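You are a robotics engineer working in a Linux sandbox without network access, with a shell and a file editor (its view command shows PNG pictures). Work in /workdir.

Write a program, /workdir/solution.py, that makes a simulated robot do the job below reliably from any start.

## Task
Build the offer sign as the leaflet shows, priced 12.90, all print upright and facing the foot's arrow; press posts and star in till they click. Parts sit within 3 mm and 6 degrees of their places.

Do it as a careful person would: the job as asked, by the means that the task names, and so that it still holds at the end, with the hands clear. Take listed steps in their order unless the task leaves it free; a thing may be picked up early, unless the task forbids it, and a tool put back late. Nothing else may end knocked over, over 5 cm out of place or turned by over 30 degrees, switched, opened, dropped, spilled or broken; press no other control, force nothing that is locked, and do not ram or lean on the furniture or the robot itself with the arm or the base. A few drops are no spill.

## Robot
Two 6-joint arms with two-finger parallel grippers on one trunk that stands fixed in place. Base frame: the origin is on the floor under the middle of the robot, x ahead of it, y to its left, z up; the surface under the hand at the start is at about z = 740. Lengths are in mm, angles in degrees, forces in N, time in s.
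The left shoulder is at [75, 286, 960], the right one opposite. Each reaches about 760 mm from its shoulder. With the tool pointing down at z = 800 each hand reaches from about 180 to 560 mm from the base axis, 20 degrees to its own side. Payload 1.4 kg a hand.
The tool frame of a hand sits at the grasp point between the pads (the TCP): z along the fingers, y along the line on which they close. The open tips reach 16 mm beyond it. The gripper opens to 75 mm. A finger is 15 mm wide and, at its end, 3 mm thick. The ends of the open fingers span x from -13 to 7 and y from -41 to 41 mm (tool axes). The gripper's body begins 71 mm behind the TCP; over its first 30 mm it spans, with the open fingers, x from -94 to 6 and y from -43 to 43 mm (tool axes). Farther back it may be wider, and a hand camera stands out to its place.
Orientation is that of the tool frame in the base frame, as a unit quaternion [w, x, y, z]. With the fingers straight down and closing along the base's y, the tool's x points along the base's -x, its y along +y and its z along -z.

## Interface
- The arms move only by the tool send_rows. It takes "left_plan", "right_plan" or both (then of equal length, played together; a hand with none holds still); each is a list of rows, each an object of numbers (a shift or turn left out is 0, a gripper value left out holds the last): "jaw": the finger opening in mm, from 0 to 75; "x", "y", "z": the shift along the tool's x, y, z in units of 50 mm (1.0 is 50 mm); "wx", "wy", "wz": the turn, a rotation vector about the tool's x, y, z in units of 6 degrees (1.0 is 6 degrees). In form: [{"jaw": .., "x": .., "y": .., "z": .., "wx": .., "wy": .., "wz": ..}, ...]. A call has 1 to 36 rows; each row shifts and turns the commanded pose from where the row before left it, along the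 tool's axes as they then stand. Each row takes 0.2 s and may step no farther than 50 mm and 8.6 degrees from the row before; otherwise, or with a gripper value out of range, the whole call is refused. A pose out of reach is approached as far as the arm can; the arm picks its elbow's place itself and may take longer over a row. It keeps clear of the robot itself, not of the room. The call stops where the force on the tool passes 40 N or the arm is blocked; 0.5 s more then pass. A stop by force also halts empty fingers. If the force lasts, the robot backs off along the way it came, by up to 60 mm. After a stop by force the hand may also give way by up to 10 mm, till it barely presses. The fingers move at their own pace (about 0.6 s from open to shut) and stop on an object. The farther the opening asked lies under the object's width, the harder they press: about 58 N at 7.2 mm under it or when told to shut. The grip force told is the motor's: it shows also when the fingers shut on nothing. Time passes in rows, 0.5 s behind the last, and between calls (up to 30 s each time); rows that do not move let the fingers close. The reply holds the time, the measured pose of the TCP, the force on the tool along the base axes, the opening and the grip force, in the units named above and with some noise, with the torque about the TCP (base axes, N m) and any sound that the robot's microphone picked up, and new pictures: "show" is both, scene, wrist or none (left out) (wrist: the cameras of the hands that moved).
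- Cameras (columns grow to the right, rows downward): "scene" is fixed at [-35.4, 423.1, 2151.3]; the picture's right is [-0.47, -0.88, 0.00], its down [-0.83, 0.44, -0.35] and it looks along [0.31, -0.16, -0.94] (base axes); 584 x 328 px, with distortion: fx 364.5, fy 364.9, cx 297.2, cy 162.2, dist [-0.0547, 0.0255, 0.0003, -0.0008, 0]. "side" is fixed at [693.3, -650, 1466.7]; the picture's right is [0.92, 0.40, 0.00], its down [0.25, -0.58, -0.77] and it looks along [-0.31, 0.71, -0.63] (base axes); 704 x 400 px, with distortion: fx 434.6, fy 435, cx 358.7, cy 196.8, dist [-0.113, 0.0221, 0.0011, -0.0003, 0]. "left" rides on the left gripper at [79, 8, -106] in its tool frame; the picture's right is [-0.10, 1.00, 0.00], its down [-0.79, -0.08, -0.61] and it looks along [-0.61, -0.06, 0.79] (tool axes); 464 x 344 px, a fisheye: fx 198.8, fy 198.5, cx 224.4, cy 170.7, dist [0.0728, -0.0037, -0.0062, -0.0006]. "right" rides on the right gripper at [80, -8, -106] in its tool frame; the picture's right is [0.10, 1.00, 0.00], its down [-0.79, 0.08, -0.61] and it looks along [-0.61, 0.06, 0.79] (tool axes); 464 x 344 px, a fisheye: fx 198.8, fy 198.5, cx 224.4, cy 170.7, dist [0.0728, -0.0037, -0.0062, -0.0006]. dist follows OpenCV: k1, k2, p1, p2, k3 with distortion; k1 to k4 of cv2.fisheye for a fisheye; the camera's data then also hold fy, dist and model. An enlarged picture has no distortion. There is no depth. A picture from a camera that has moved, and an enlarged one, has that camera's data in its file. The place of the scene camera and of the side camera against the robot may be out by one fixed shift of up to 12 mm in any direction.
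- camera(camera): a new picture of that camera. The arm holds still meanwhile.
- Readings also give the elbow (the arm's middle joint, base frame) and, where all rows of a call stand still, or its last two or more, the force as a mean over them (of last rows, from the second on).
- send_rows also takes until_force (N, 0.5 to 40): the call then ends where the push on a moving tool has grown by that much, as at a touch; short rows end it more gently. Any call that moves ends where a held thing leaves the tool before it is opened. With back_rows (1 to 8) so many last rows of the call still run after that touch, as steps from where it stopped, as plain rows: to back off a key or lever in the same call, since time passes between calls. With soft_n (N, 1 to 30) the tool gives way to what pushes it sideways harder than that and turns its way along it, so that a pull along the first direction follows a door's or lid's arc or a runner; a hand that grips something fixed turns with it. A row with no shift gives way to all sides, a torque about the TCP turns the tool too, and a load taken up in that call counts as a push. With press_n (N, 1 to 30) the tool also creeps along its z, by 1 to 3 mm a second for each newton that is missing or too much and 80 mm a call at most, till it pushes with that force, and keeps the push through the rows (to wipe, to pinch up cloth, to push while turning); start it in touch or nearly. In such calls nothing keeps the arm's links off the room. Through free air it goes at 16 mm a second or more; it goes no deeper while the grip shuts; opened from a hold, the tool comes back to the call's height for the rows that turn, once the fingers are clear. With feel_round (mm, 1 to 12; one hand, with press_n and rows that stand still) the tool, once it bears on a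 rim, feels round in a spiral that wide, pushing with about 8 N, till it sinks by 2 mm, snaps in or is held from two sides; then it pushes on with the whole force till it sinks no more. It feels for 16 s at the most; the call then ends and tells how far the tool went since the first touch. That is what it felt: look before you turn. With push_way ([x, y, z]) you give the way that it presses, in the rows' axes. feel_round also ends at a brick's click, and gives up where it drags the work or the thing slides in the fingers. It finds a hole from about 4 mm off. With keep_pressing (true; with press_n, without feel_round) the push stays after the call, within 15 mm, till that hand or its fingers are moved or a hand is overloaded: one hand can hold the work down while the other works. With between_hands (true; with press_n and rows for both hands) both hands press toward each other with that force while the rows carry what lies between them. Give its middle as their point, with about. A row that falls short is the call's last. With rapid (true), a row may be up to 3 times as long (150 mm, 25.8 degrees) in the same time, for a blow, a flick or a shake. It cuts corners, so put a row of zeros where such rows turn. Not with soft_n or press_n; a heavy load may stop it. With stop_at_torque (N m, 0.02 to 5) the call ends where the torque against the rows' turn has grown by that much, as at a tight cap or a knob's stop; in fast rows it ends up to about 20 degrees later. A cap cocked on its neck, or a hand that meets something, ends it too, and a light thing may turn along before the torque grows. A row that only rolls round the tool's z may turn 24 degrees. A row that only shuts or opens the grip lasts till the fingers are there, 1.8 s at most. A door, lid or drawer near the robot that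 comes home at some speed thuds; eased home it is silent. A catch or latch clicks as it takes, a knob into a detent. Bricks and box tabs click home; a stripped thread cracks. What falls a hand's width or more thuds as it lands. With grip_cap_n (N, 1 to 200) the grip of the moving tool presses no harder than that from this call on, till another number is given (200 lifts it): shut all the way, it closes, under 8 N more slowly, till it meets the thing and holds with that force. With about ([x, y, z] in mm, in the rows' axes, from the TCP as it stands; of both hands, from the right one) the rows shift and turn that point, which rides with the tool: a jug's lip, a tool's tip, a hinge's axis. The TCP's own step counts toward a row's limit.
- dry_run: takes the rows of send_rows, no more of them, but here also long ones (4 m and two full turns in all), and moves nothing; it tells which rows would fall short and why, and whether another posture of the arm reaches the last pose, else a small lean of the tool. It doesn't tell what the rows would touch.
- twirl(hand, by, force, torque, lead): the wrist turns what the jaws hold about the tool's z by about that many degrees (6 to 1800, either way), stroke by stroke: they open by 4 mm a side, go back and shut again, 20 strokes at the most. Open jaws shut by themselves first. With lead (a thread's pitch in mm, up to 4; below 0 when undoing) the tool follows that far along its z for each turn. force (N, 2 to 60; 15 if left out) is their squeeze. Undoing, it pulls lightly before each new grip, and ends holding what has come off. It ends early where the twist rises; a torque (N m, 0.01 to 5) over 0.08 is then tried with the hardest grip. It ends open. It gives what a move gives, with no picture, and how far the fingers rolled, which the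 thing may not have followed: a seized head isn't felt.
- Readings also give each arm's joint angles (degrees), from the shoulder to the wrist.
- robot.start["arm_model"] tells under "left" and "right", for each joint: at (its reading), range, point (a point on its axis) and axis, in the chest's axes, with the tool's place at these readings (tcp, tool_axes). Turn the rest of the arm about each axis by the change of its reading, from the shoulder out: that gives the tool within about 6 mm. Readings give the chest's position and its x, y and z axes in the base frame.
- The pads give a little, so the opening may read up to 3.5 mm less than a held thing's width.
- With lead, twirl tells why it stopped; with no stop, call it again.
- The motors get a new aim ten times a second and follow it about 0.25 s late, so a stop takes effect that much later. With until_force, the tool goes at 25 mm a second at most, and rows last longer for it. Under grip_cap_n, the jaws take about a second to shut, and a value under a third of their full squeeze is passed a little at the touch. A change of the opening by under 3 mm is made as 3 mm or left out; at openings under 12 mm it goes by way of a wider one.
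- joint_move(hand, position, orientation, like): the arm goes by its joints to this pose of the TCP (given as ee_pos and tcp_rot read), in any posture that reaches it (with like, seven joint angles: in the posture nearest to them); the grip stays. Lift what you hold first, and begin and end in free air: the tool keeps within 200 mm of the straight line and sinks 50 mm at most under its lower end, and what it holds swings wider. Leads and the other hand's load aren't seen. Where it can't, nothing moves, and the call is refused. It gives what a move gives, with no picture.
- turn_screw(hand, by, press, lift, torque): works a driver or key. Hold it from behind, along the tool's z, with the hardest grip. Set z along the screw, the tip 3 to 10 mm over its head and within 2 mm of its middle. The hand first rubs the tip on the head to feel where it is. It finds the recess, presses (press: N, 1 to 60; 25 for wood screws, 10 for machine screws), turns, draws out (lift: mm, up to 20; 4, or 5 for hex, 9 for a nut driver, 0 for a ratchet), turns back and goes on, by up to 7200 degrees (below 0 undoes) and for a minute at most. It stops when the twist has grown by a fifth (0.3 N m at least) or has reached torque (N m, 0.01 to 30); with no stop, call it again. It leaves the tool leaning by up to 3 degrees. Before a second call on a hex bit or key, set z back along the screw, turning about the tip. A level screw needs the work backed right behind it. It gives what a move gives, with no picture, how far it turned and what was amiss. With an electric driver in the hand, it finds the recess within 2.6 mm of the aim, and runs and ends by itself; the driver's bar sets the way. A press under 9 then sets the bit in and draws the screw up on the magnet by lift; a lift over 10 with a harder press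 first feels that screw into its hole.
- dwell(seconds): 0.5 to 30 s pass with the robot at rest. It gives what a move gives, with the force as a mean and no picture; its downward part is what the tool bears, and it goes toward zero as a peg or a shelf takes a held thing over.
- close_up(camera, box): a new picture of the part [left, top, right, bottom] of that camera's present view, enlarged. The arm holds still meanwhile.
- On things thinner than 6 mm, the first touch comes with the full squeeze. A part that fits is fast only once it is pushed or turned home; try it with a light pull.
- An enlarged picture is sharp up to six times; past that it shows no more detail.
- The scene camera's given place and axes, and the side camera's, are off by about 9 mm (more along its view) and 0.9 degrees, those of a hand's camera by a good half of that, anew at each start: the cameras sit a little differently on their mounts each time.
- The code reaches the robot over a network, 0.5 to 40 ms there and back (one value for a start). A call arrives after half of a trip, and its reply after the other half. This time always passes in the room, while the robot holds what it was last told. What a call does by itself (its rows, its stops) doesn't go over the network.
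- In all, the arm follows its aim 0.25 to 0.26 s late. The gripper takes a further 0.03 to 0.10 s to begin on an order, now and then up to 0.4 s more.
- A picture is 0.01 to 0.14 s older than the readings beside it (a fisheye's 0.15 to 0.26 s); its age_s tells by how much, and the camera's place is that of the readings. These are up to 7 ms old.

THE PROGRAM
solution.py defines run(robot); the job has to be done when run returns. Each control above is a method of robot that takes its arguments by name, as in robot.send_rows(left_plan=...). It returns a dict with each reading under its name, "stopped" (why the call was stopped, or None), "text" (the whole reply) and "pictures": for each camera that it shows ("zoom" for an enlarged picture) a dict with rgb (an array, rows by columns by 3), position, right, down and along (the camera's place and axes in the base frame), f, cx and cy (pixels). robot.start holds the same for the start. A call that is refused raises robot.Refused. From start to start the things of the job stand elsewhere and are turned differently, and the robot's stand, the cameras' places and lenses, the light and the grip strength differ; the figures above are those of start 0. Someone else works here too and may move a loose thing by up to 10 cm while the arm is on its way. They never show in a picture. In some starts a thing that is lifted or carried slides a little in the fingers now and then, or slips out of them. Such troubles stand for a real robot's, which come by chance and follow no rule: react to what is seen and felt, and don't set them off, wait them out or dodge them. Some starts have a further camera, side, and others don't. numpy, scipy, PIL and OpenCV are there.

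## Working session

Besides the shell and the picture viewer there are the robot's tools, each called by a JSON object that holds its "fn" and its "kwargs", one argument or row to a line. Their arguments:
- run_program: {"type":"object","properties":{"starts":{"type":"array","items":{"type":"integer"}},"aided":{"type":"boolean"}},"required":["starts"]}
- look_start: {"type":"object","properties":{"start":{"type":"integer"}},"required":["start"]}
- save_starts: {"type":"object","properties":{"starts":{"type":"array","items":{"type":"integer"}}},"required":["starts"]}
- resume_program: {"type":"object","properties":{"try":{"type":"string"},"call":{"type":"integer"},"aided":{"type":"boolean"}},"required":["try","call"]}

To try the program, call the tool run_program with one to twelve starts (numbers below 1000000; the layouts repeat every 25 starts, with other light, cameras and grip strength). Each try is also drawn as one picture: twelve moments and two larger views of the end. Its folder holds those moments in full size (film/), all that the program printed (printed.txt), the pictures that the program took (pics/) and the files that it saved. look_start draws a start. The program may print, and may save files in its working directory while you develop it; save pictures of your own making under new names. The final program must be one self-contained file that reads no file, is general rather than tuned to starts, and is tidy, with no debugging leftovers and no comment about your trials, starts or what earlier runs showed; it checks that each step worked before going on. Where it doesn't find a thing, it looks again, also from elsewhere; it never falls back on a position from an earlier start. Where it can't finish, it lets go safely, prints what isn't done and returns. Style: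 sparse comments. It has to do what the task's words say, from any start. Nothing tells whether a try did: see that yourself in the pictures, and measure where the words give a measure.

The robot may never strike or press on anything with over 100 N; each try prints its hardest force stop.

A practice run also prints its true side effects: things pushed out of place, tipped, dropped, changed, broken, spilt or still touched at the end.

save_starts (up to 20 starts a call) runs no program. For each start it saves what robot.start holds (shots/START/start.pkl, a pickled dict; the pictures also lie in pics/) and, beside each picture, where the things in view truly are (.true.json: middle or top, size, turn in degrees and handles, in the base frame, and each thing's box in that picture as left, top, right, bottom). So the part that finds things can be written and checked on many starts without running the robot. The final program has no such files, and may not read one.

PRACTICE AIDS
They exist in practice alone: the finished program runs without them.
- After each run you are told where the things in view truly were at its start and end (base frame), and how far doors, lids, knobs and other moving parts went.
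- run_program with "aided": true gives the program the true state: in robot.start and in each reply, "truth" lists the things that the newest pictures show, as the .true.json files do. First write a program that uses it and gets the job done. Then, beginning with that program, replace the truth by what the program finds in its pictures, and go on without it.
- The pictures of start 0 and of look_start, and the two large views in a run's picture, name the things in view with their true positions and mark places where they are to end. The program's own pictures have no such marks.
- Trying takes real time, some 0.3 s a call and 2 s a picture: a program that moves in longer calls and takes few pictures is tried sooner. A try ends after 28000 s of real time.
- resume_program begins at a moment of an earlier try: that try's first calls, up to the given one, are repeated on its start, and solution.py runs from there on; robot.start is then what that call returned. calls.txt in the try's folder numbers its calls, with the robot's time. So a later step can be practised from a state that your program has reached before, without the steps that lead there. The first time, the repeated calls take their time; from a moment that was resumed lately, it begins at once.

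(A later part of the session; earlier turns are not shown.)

```bash
cd /workdir; cat src/c_fit.py src/d_find.py
```

```text
# ---------------------------------------------------------------- fitting shapes to pictures

COLOURS = [None, 'dark', 'yellow', 'red', 'orange', 'white', 'wood']


def ramp(v, lo, hi):
    return np.clip((v - lo) / (hi - lo), 0, 1)


def colour_masks(rgb):
    """How much each pixel looks like each colour, judged against the teal of the table."""
    smooth = cv2.GaussianBlur(rgb.astype(np.float32), (0, 0), 0.8)
    red, green, blue = np.log(smooth + 10).transpose(2, 0, 1)
    a, b, v = red - green, blue - green, smooth.max(2)
    teal = (a < -0.11) & (a > -0.5) & (np.abs(b) < 0.15) & (v > 55)
    if teal.mean() > 0.04:
        a, b, v = a - np.median(a[teal]) - 0.22, b - np.median(b[teal]) + 0.02, v / np.median(v[teal])
    else:
        v = v / 140
    strong = ramp(-b, 0.45, 0.65)
    return {'table': ramp(-a, 0.11, 0.16) * ramp(b, -0.2, -0.12) * ramp(v, 0.35, 0.5),
            'dark': ramp(-v, -0.85, -0.68) * ramp(b, -0.25, -0.15) * np.maximum(ramp(a, -0.18, -0.12), ramp(-v, -0.5, -0.35)),
            'yellow': strong * ramp(-a, -0.42, -0.3),
            'orange': np.maximum(strong * ramp(a, 0.28, 0.38) * (1 - ramp(a, 0.65, 0.8) * ramp(b, -0.9, -0.7)),
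                                 ramp(a, 0.45, 0.55) * ramp(-b, 0.25, 0.35) * ramp(-v, -0.7, -0.55)),
            'red': ramp(a, 0.35, 0.55) * ramp(b, -0.8, -0.6),
            'wood': ramp(a, 0.06, 0.12) * ramp(-a, -0.42, -0.32) * ramp(-b, 0.12, 0.19) * ramp(b, -0.7, -0.55),
            'white': ramp(a, -0.13, -0.06) * ramp(-a, -0.18, -0.11) * ramp(b, -0.25, -0.17) * ramp(v, 0.6, 0.8)}


class View:
    """An enlarged (pinhole) picture and the frame of the camera that took it."""

    def __init__(self, picture, camera):
        self.rgb, self.camera = np.ascontiguousarray(picture['rgb']), camera
        self.f, self.centre = picture['f'], np.array([picture['cx'], picture['cy']]) - 0.5
        self.size = np.array(self.rgb.shape[1::-1])
        smooth = cv2.GaussianBlur(self.rgb.astype(np.float32), (0, 0), 0.8)
        self.tone = 60 * np.log(smooth + 25)
        self.masks = {}

    def project(self, P):
        d = apply(inv(self.camera.pose), P)
        return d[..., :2] / np.maximum(d[..., 2:], 1e-3) * self.f + self.centre, d[..., 2]

    def rays(self, uv):
        d = np.c_[(uv - self.centre) / self.f, np.ones(len(uv))] @ self.camera.pose[:3, :3].T
        return d / np.linalg.norm(d, axis=1)[:, None]

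    def inside(self, uv, margin=2):
        return np.all((uv > margin) & (uv < self.size - 1 - margin), axis=-1)

    def freeze(self):
        """Keeps the camera's pose, as the arm is going to move on."""
        self.camera = Frame(self.camera.name, self.camera.pose)
        return self

    def mask(self, colour):
        if not self.masks:
            self.masks = colour_masks(self.rgb)
        return self.masks[colour]


def sample(image, uv):
    uv = uv.astype(np.float32)
    return cv2.remap(image, uv[..., 0], uv[..., 1], cv2.INTER_LINEAR, borderMode=cv2.BORDER_REPLICATE)


def cast(origin, rays, frames):
    """For each ray: how far it goes, and the frame's number and the colour of the solid that it meets."""
    depth, owner, colour = np.full(len(rays), np.inf), np.full(len(rays), -1), np.zeros(len(rays), int)
    for i, frame in enumerate(frames):
        M = inv(frame.pose)
        o, d = apply(M, origin), rays @ M[:3, :3].T
        for planes, corners, name in zip(frame.shape.planes, frame.shape.corners, frame.shape.colours):
            middle = corners.mean(0)
            off = middle - o
            radius2 = ((corners - middle) ** 2).sum(1).max()
            near = np.flatnonzero(off @ off - np.maximum(d @ off, 0) ** 2 < radius2)
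            if not len(near):
                continue
            slope = planes[:, :3] @ d[near].T
            t = -(planes[:, :3] @ o + planes[:, 3])[:, None] / np.where(np.abs(slope) < 1e-9, 1e-9, slope)
            enter, leave = np.where(slope < 0, t, -np.inf).max(0), np.where(slope >= 0, t, np.inf).min(0)
            hit = (enter < leave - 0.05) & (enter > 0) & (enter < depth[near])
            depth[near[hit]], owner[near[hit]], colour[near[hit]] = enter[hit], i, COLOURS.index(name)
    return depth, owner, colour


class Edges:
    """Points on the visible edges of some frames in one view, with the picture's profile across each."""

    def __init__(self, view, targets, scene, free, gap):
        self.view = view
        eye = view.camera.pose[:3, 3]
        P, D, who, axis, edge = [], [], [], [], []
        for i, frame in enumerate(targets):
            ends = apply(frame.pose, frame.shape.edges)
            uv, z = view.project(ends)
            length = np.linalg.norm(ends[:, 1] - ends[:, 0], axis=1)
            pixels = np.where(z.min(1) > 20, np.linalg.norm(uv[:, 1] - uv[:, 0], axis=1), length * view.f / 80)
            count = np.where(pixels > 4, np.clip(np.maximum(pixels / gap, np.minimum(pixels / 5, 4)), 1, 300), 0).astype(int)
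            k = np.repeat(np.arange(len(ends)), count)
            t = (np.arange(len(k)) - np.repeat(np.cumsum(count) - count, count) + 0.5) / count[k]
            margin = np.minimum(0.3, 2.5 / np.maximum(pixels[k], 1))
            along = ends[k, 1] - ends[k, 0]
            P.append(ends[k, 0] + (margin + t * (1 - 2 * margin))[:, None] * along)
            D.append(along / length[k, None])
            who.append(np.full(len(k), i))
            axis.append(np.abs(along @ frame.pose[:3, :3]).argmax(1))
            edge.append(k)
        P, D, who, axis, edge = map(np.concatenate, (P, D, who, axis, edge))
        uv, z = view.project(P)
        keep = (z > 20) & view.inside(uv, 4)
        P, D, who, axis, edge, uv = (a[keep] for a in (P, D, who, axis, edge, uv))
        tangent = view.project(P + 0.1 * D)[0] - uv
        tangent /= np.linalg.norm(tangent, axis=1)[:, None] + 1e-12
        normal = tangent[:, ::-1] * [1, -1]
        rays = view.rays(np.r_[uv, uv - 2 * normal, uv + 2 * normal])
        depth, owner, colour = [a.reshape(3, -1) for a in cast(eye, rays, scene)]
        distance = np.linalg.norm(P - eye, axis=1)
        own = owner == np.array([scene.index(f) for f in targets])[who]
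        keep = (depth[0] > distance - 0.7) & np.all(own[1:] | (depth[1:] > distance - 6), axis=0)
        self.P, self.who, self.uv, self.normal, self.tangent = P[keep], who[keep], uv[keep], normal[keep], tangent[keep]
        self.sides = np.where(own[1:], colour[1:], 0)[:, keep]
        self.outside, self.axis, self.edge = ~own[1:, keep], axis[keep], edge[keep]
        self.blur = np.clip(0.35 * view.f / distance[keep], 1, 2.2)  # close up, rounded edges show
        self.J = self.jacobian(targets, free)

    def jacobian(self, targets, free):
        C = self.view.camera.pose
        d = apply(inv(C), self.P)
        g = np.c_[self.normal, -(self.normal * d[:, :2]).sum(1) / d[:, 2]] * self.view.f / d[:, 2:] @ C[:3, :3].T
        J = np.zeros((len(g), 6 * len(free)))
        for k, frame in enumerate(free):
            sign = np.array([frame in t.chain() for t in targets], float)[self.who] - (frame in self.view.camera.chain())
            M = frame.pose
            J[:, 6 * k:6 * k + 6] = sign[:, None] * np.c_[g @ M[:3, :3], cross(self.P - M[:3, 3], g) @ M[:3, :3] * DEG]
        return J

    def profile(self, reach):
        """How much each pixel across each point looks like that edge (0 to 1), and the raw contrast there."""
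        offsets = np.arange(-reach - 3, reach + 4)
        uv = self.uv[:, None] + offsets[None, :, None] * self.normal[:, None]
        rows = [sample(self.view.tone, uv + t * self.tangent[:, None]) for t in (-2.5, 0, 2.5)]
        mean = sum(rows) / 3
        across = np.linalg.norm(mean[:, 4:-2] - mean[:, 2:-4], axis=2) / 2
        askew = np.linalg.norm(rows[2] - rows[0], axis=2)[:, 3:-3] / 5
        peak = (across >= maximum_filter1d(across, 3, axis=1)) & self.view.inside(uv[:, 3:-3], 1)
        contrast = np.maximum(across - 1.5 * askew, 0)
        score = peak * contrast ** 2 / (contrast ** 2 + 2.5)
        for index in np.unique(self.sides[self.sides > 0]):
            match = sample(self.view.mask(COLOURS[index]), uv)
            for side, (here, there) in enumerate([(match[:, 1:-5], match[:, 5:-1]), (match[:, 5:-1], match[:, 1:-5])]):
                rows = self.sides[side] == index
                score[rows] *= 0.25 + 0.75 * here[rows]
                rows &= self.outside[1 - side]
                score[rows] *= 1 - 0.4 * there[rows]
        return score, across


class Belief:
    """The joint uncertainty of all frames: a shift and a turn for each, in its own axes."""

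    def __init__(self):
        self.frames, self.cov = [], np.zeros((0, 0))

    def slots(self, frames):
        return np.concatenate([6 * self.frames.index(f) + np.arange(6) for f in frames])

    def loosen(self, frame, sigmas, keep=1.0, pivot=(0, 0, 0)):
        if frame not in self.frames:
            self.frames.append(frame)
            self.cov = np.pad(self.cov, (0, 6))
        k = self.slots([frame])
        self.cov[k] *= keep
        self.cov[:, k] *= keep
        modes = np.diag(np.array(sigmas, float))
        modes[:3, 3:] = cross(np.array(pivot, float), modes[3:, 3:] * DEG).T
        self.cov[np.ix_(k, k)] += modes @ modes.T


class Fit:
    """Moves the frames, within their uncertainty, until the targets' edges lie on the pictures' edges."""

    def __init__(self, belief, jobs, scene, tries=300):
        self.belief, self.jobs, self.scene = belief, jobs, scene
        involved = [f for view, targets in jobs for t in [view.camera, *targets] for f in t.chain()]
        self.free = [f for f in belief.frames if f in involved]
        k = belief.slots(self.free)
        variance, axes = np.linalg.eigh(belief.cov[np.ix_(k, k)])
        sigma, axes = np.sqrt(variance[variance > 1e-6]), axes[:, variance > 1e-6]
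        self.root, self.gain = axes * sigma, belief.cov[:, k] @ axes / sigma
        self.means, self.state = [f.local for f in belief.frames], np.zeros(len(sigma))
        if tries:
            self.search(tries)
        for width in (2.5, 1.5, 1.0):
            self.refine(width)

    def collect(self, gap):
        self.sets = [Edges(view, targets, self.scene, self.free, gap) for view, targets in self.jobs]
        self.targets = [targets[i] for e, (_, targets) in zip(self.sets, self.jobs) for i in e.who]
        self.axis = np.concatenate([e.axis for e in self.sets])
        self.edge = np.concatenate([e.edge * len(self.sets) + k for k, e in enumerate(self.sets)])
        return np.concatenate([e.J for e in self.sets]) @ self.root

    def profiles(self, reach):
        return [np.concatenate(a) for a in zip(*[e.profile(reach) for e in self.sets if len(e.P)])]

    def move(self, state):
        self.state = state
        for frame, mean, d in zip(self.belief.frames, self.means, (self.gain @ state).reshape(-1, 6)):
            frame.local = mean @ nudge(d)

    def undo(self):
        self.move(0 * self.state)

    def accept(self):
        self.belief.cov = self.belief.cov - self.gain @ (np.eye(len(self.state)) - self.cov) @ self.gain.T

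    def search(self, tries):
        J = self.collect(13)
        if len(J) < 6:
            return
        effect, axes = np.linalg.eigh(J.T @ J)
        axes = axes[:, effect >= min(1.0, effect[-1])]
        J = (J @ axes).astype(np.float32)
        reach = int(np.clip(3 * np.percentile(np.linalg.norm(J, axis=1), 85) + 4, 8, 90))
        score = self.profiles(reach)[0]
        x = np.arange(-reach, reach + 1, dtype=np.float32)
        H = np.random.default_rng(0).normal(size=(tries, J.shape[1])) * np.linspace(0, 1.7, tries)[:, None] ** 0.5

        def cells():
            return np.arange(len(J)) * len(x) + np.clip(np.rint(H.astype(np.float32) @ J.T), -reach, reach).astype(int) + reach

        for width, share in ((reach / 6, 1), (reach / 10, 1), (3, 0.3), (2, 0.3), (1.3, 1)):
            width = max(width, 1.3)
            kernel = np.exp(-0.5 * ((x[:, None] - x) / width) ** 2)
            mass = (score @ kernel).astype(np.float32)
            pull = (((score * x) @ kernel - mass * x) / (mass + 0.3)).astype(np.float32).ravel()
            gain = np.linalg.inv(J.T @ J * (0.125 / width ** 2) + np.eye(J.shape[1]))
            for _ in range(5):
                H = H + (pull[cells()] @ J * (0.25 / width ** 2) - H) @ gain
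            merit = np.minimum(mass, 1).ravel()[cells()].sum(1) - 0.7 * (H * H).sum(1)
            H = H[np.argsort(-merit)[:max(1, int(len(H) * share))]]
        self.move(axes @ H[0])

    def refine(self, width, reach=8):
        J = self.collect(8)
        self.cov, self.weights = np.eye(len(self.state)), np.zeros(len(J))
        if not len(J):
            return
        score, across = self.profiles(reach)
        left, right = np.roll(across, 1, axis=1), np.roll(across, -1, axis=1)
        x = np.arange(-reach, reach + 1) + np.clip((right - left) / (2 * (2 * across - left - right) + 1e-9), -0.5, 0.5)
        rows, d, blur = np.arange(len(J)), np.zeros(J.shape[1]), np.concatenate([e.blur for e in self.sets])
        for _ in range(6):
            miss = x - (J @ d)[:, None]
            likely = score * np.exp(-0.5 * (miss / (width * blur[:, None])) ** 2)
            best = likely.argmax(1)
            self.weights = likely[rows, best]
            weighted = J.T * self.weights * 0.5 / blur ** 2
            self.cov = np.linalg.inv(weighted @ J + np.eye(len(d)))
            d = d + self.cov @ (weighted @ miss[rows, best] - self.state - d)
        self.move(self.state + d)

    def share(self, frames):
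        return np.array([t in frames for t in self.targets], bool)

    def support(self, *frames):
        """The share of these frames' edge points that the pictures bear out; next to none if few are in view."""
        w = self.weights[self.share(frames)]
        return float(w.sum() / (len(w) + 4))

    def weakest(self, *frames):
        """The same for the edges along each axis, the least; a thing slid along one axis still fits that one."""
        groups = [self.weights[self.share(frames) & (self.axis == k)] for k in range(3)]
        return min([self.support(*frames)] + [(w.sum() + 4) / (len(w) + 4) for w in groups])

    def evidence(self, frame):
        """How well the pictures bear out just this place: a long edge speaks for it no more than a short one."""
        gain, edge = self.weights[self.share([frame])] - 0.3, self.edge[self.share([frame])]
        return float(np.minimum(gain, 0).sum() + np.minimum(np.bincount(edge, np.maximum(gain, 0)), 3).sum())
# ---------------------------------------------------------------- finding things on the table

CELL = 4.0
GRID = np.stack(np.meshgrid(np.arange(0, 1100, CELL), np.arange(-720, 840, CELL), indexing='ij'), axis=-1)
RIM = 65


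def look_up(chart, P):
    cells = np.clip(np.rint((P[..., :2] - GRID[0, 0]) / CELL).astype(int), 0, np.array(chart.shape) - 1)
    return chart[cells[..., 0], cells[..., 1]]


def inset(outline, P):
    """How far inside a convex outline points lie."""
    return -(P[..., :2] @ outline[:, :2].T + outline[:, 2]).max(-1)


class Plan:
    """Pictures redrawn as maps of the table: at a given height, from -1 (not that colour) to 1, or 0 if unseen."""

    def __init__(self, views, hands):
        self.views, self.layers, self.clear = views, {}, []
        for view in views:
            uv = np.stack(np.meshgrid(*[np.arange(0, n, 4) for n in view.size]), axis=-1)
            free = np.isinf(cast(view.camera.pose[:3, 3], view.rays(uv.reshape(-1, 2)), hands)[0])
            free = cv2.erode(free.reshape(uv.shape[:2]).astype(np.float32), np.ones((5, 5)))
            self.clear.append(cv2.resize(free, tuple(view.size.tolist())))

    def layer(self, colour, height):
        if (colour, height) not in self.layers:
            total, seen = 0, 0
            for view, clear in zip(self.views, self.clear):
                uv, depth = view.project(np.dstack([GRID, np.full(GRID.shape[:2], TABLE + height)]))
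                uv = np.clip(uv, -9, 999)
                weight = (view.inside(uv) & (depth > 20)) * sample(clear, uv)
                total, seen = total + weight * (2 * sample(view.mask(colour), uv) - 1), seen + weight
            self.layers[colour, height] = cv2.GaussianBlur((total / np.maximum(seen, 1)).astype(np.float32), (0, 0), 0.7)
        return self.layers[colour, height]

    def table(self):
        """The outline of as much of the table as is in view."""
        teal = cv2.erode((self.layer('table', 0) > 0.5).astype(np.uint8), np.ones((3, 3)))
        count, labels, stats, _ = cv2.connectedComponentsWithStats(teal)
        areas = stats[1:, cv2.CC_STAT_AREA]
        if count < 2 or areas.max() < 400:
            raise Trouble('the table is not in view')
        hull = ConvexHull(GRID[np.isin(labels, 1 + np.flatnonzero(areas > 0.2 * areas.max()))]).equations
        return hull - [0, 0, CELL]

    def candidates(self, family, others, within=None):
        """The best poses, clear of other things, for a thing and the parts that stand in it; with their scores."""
        spots = [(colour, apply(inv(family[0].pose) @ f.pose, p)) for f in family for colour, p in f.shape.spots]
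        colours = [colour for colour, _ in spots]
        weights = np.array([colours.count(c) ** -0.5 for c in colours])
        layers = [self.layer(c, round(p[2] / 10) * 10) * np.float32(w) for (c, p), w in zip(spots, weights / weights.sum())]
        places, yaws = GRID[RIM // 2:-RIM // 2, RIM // 2:-RIM // 2], np.arange(0, 360, 4)
        rows, columns = places.shape[:2]
        layers, scores = [np.pad(layer, RIM) for layer in layers], np.zeros((len(yaws), rows, columns), np.float32)
        for score, yaw in zip(scores, yaws):
            offsets = np.rint(apply(turn(z=yaw), [p for _, p in spots])[:, :2] / CELL).astype(int) + RIM + RIM // 2
            for layer, (i, j) in zip(layers, offsets):
                score += layer[i:i + rows, j:j + columns]
        scores[:, inset(self.table(), places) < 5] = -1
        for other in others:
            scores[:, np.all(np.abs(apply(inv(other.pose), np.dstack([places, np.full((rows, columns), TABLE)]))
                                    - other.shape.boxes[0][0])[..., :2] < other.shape.boxes[0][1][:2] + 6, axis=2)] = -1
        if within:
            scores[:, np.linalg.norm(places - family[0].pose[:2, 3], axis=2) > within] = -1
        found = []
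        for _ in range(4):
            k, i, j = np.unravel_index(scores.argmax(), scores.shape)
            found.append((float(scores[k, i, j]), flat(*places[i, j], yaws[k])))
            scores[np.abs(wrap(yaws - yaws[k])) < 40, max(i - 15, 0):i + 15, max(j - 15, 0):j + 15] = -1
        return found

    def find(self, family, others, within=None):
        """The candidate that colours and fitted edges bear out best, or None."""
        thing, before, best = family[0], family[0].local, (0.9, None)
        found = self.candidates(family, others, within)
        for score, thing.local in found:
            if score > max(found[0][0] - 0.4, 0.25):
                belief = Belief()
                belief.loosen(thing, (5, 5, 0, 0, 0, 2.5))
                rating = score + Fit(belief, [(view, family) for view in self.views], family, 150).support(*family)
                if rating > best[0]:
                    best = rating, thing.local
        thing.local = before
        return best[1]


class Print:
    """How dark a face is, on a grid from its top left corner."""

    def __init__(self, corner, cell, rows):
        self.corner, self.cell, self.grid = corner, cell, np.array([[int(c) for c in row] for row in rows.split()])

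    def match(self, view, M, scene=()):
        """How well a view bears out this print on a part at this pose; 1 at best."""
        (rows, columns), cell, face = self.grid.shape, self.cell, M @ self.corner
        x, z = np.meshgrid(np.arange(-1.5, columns * cell + 2), -np.arange(-1.5, rows * cell + 2))
        P, eye = apply(face, np.dstack([x, 0 * x, z])), view.camera.pose[:3, 3]
        middles = P[2 + cell // 2:-2:cell, 2 + cell // 2:-2:cell].reshape(-1, 3)
        length = np.linalg.norm(middles - eye, axis=1)
        rays = (middles - eye) / length[:, None]
        seen = (rays @ face[:3, 1] > 0.3) & view.inside(view.project(middles)[0]) & (cast(eye, rays, scene)[0] > length - 2)
        dark = -sample(view.tone, view.project(P)[0]).mean(2)
        patches = np.array([dark[i:i + rows * cell, j:j + columns * cell].reshape(rows, cell, columns, cell).mean((1, 3)).ravel()[seen]
                            for i in range(5) for j in range(5)])
        if seen.mean() < 0.5 or np.ptp(patches, axis=1).min() < 8 or not np.ptp(self.grid.ravel()[seen]):
            return 0.0
        return float(np.corrcoef(self.grid.ravel()[seen], patches)[0, 1:].max())


FIGURES = {figure: Print(shift(-14, -2.5, 56), 4, rows) for figure, rows in {
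    '0': '0045300 0674740 1820480 2810391 3810391 2810391 1830581 0575841 0145311',
    '1': '0026300 0589500 0419500 0008500 0007500 0007500 0007500 1558752 1344442',
    '2': '0145400 0763770 1410380 0000770 0016820 0177100 1771000 3986662 2444442',
    '5': '0455550 0974440 0940000 0856620 1653571 0000273 1310272 1664661 0144310',
    '7': '0554451 0444581 0000560 0003810 0008500 0039200 0068000 1186000 1143100',
    '9': '0156400 1874850 3910490 3810381 1643561 0143361 0210460 1554630 0244200'}.items()}
NAME_PRINT = Print(shift(-70, -2.5, 39), 5, """
    0003430344003314324231334000 0003632665347364437573555100 0013633675155044928673676000 0001502664353644434241534100
    1110000000000000000000000011 4334343332144434444424344334 3433423222133222223222222323""")
HEADER_PRINT = Print(shift(-70, -2.5, 36), 5, """
    9977786868787888888899999999 5621140316333888334344844334 2720131212023599441124911232
    2622241114333899441131910332 5532153617233899664454944534 9888687868687999999889999999""")
CASSETTE_STRIPE = Print(shift(-42, -9, 21), 7, '999999999999 999999999999 000000000000')
RAIL_SLOT = Print(shift(-27, 9, 18) @ turn(x=-90), 3, '000000000000000000 ' * 2 + '000299999999992000 ' * 2 + '000000000000000000 ' * 2)


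def read_figure(view, M):
    """The figure printed on a tile at this pose, or None."""
    match, figure = max((glyph.match(view, M), figure) for figure, glyph in FIGURES.items())
    return figure if match > 0.88 else None


# ---------------------------------------------------------------- finding a part that has fallen, however it lies

SIDES = Rotation.create_group('O').as_matrix()


def middle_of(shape):
    corners = np.concatenate(shape.corners)
    return (corners.min(0) + corners.max(0)) / 2


@functools.cache
def filling(shape):
    """Points spread evenly through a shape, from its middle."""
    corners = np.concatenate(shape.corners)
    P = np.random.default_rng(0).uniform(corners.min(0), corners.max(0), (6000, 3))
    P = P[np.any([(P @ planes[:, :3].T + planes[:, 3]).max(1) < -0.6 for planes in shape.planes], axis=0)] - middle_of(shape)
    chosen, distance = [], np.linalg.norm(P, axis=1)
    for _ in range(70):
        chosen.append(P[distance.argmax()])
        distance = np.minimum(distance, np.linalg.norm(P - chosen[-1], axis=1))
    return np.array(chosen)


def laid(shape, M):
    """The nearest pose in which a shape rests on the table on one of its sides."""
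    up = M[2, :3] * (np.abs(M[2, :3]) == np.abs(M[2, :3]).max())
    up = M[:3, :3] @ up / norm(up)
    axis = cross(up, EZ)
    M = turn(*axis / (norm(axis) + 1e-9) * np.arccos(min(up[2], 1)) / DEG, about=apply(M, middle_of(shape))) @ M
    return shift(z=TABLE - apply(M, np.concatenate(shape.corners))[:, 2].min()) @ M


class Hull:
    """Where views show something of a shape's colour that the known things do not account for."""

    def __init__(self, shape, things, table):
        self.shape, self.table, self.sights, self.rng = shape, table, [], np.random.default_rng(0)
        self.heights, self.barred = np.full(GRID.shape[:2], TABLE), inset(table, GRID) < 0
        for thing in things:
            local = apply(inv(thing.pose), np.dstack([GRID, np.full(GRID.shape[:2], TABLE)]))[..., :2]
            for middle, half in thing.shape.boxes:
                under = np.all(np.abs(local - middle[:2]) < half[:2] - 0.4, axis=2)
                if thing.shape is LEAFLET:
                    self.barred |= under
                else:
                    self.heights[under] = np.maximum(self.heights[under], apply(thing.pose, middle)[2] + half[2])

    def add(self, view, scene):
        """Turns a view into a map from -1 (the part is not there) over 0 (it cannot be told) to 1."""
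        colour, eye = self.shape.colours[0], view.camera.pose[:3, 3]
        uv = np.stack(np.meshgrid(*[np.arange(0, n, 2) for n in view.size]), axis=-1)
        rays = view.rays(uv.reshape(-1, 2))
        depth, owner, expected = cast(eye, rays, scene)
        bare = np.isinf(depth) & (inset(self.table, eye + rays * ((TABLE - eye[2]) / np.minimum(rays[:, 2:], -1e-6))) > 4)
        plain = np.array([f.shape not in (LEAFLET, NAME, HEADER, TILE, STAR) for f in scene])[owner] * expected
        behind = {name: (bare if name == 'table' else plain == COLOURS.index(name)).reshape(uv.shape[:2]).astype(np.uint8)
                  for name in ('table', 'wood', 'dark') if name != colour}
        kernel = np.ones((2 * int(view.f / 400 + 1.5) + 1,) * 2)
        telling = cv2.erode(sum(behind.values()), kernel)
        strange = 1 - np.max([view.mask(name)[::2, ::2] * cv2.dilate(there, kernel) for name, there in behind.items()], axis=0)
        if colour:
            own = cv2.morphologyEx(view.mask(colour), cv2.MORPH_CLOSE, kernel)[::2, ::2]
        else:  # metal only mirrors, and may mirror the table
            edges = cv2.morphologyEx(view.tone[::2, ::2], cv2.MORPH_GRADIENT, np.ones((2, 2))).max(2)
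            own = np.maximum(strange, 0.7 * cv2.morphologyEx(ramp(edges, 5, 9), cv2.MORPH_CLOSE, kernel) * behind['table'])
        vote = 2 * np.maximum(own, 0.75 * strange * telling) - 1
        far = np.minimum(depth, 1e4) * (rays @ view.camera.pose[:3, 2])
        self.sights.append((view, np.dstack([np.minimum(vote, telling), far.reshape(uv.shape[:2])]).astype(np.float32)))

    def vote(self, P):
        total, weight = 0, 0.4
        for view, maps in self.sights:
            uv, depth = view.project(P)
            vote, far = np.moveaxis(sample(maps, np.clip(uv / 2, -9, 999)), -1, 0)
            share = view.inside(uv) * (depth > 20) * (depth < far + 3) * np.minimum(view.f / np.maximum(depth, 20), 2) ** 0.5
            total, weight = total + share * vote, weight + share
        return total / weight

    def rate(self, poses):
        return self.vote(spread(poses, filling(self.shape) + middle_of(self.shape))).mean(1)

    def seeds(self):
        """Places, far apart, where the views agree that there is something."""
        grid, under = GRID[::2, ::2], self.heights[::2, ::2]
        votes = np.max([self.vote(np.dstack([grid, under + z])) for z in (3, 12, 22, 40, 70, 120, 170)], axis=0)
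        votes, places = cv2.GaussianBlur(np.where(self.barred[::2, ::2], -0.3, np.maximum(votes, -0.1)), (0, 0), 1.5), []
        while len(places) < 4:
            places.append(grid.reshape(-1, 2)[votes.argmax()])
            votes[np.linalg.norm(grid - places[-1], axis=2) < 80] = -1
        return places

    def rest(self, place):
        """The score and pose, resting on whatever is near this place, that the views bear out best."""
        def dropped(R, xy):
            P = np.einsum('nij,kj->nki', R, filling(self.shape)) + np.c_[xy, np.zeros(len(xy))][:, None]
            z = (look_up(self.heights, P) - P[..., 2]).max(1) + 0.7
            poses = np.tile(np.eye(4), (len(R), 1, 1))
            poses[:, :3, :3], poses[:, :3, 3] = R, np.c_[xy, z]
            return poses, self.rate(poses @ shift(*-middle)) - 0.001 * (z - TABLE) - look_up(self.barred, xy)

        def turns(vectors):
            return Rotation.from_rotvec(vectors * DEG).as_matrix()

        rng, middle, count = self.rng, middle_of(self.shape), 2500
        tall = np.ptp(filling(self.shape) @ SIDES[:, 2].T, axis=0)
        R = SIDES[rng.choice(24, count, p=(1 / tall) / (1 / tall).sum())]
        R = turns(rng.normal(0, 20, (count, 3)) * rng.integers(2, size=(count, 1))) @ turns(rng.uniform(0, 360, (count, 1)) * EZ) @ R
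        inside = filling(self.shape)[rng.integers(70, size=count)]
        poses, scores = dropped(R, place + rng.normal(0, 6, (count, 2)) - np.einsum('nij,nj->ni', R, inside)[:, :2])
        for keep in np.geomspace(200, 10, 22).astype(int):
            best = np.argsort(-scores)[:keep]
            parents, size = poses[rng.choice(best, 400)], np.exp(rng.uniform(-1.2, 2.6, (400, 1)))
            change = rng.normal(size=(400, 3)) * size * np.where(rng.random((400, 1)) < 0.6, EZ, 1)
            flips = np.where(rng.random((400, 1, 1)) < 0.2, SIDES[rng.integers(24, size=400)], np.eye(3))
            more = dropped(turns(change) @ parents[:, :3, :3] @ flips, parents[:, :2, 3] + rng.normal(size=(400, 2)) * size)
            poses, scores = np.r_[poses[best], more[0]], np.r_[scores[best], more[1]]
        return float(scores.max()), poses[scores.argmax()] @ shift(*-middle)
```

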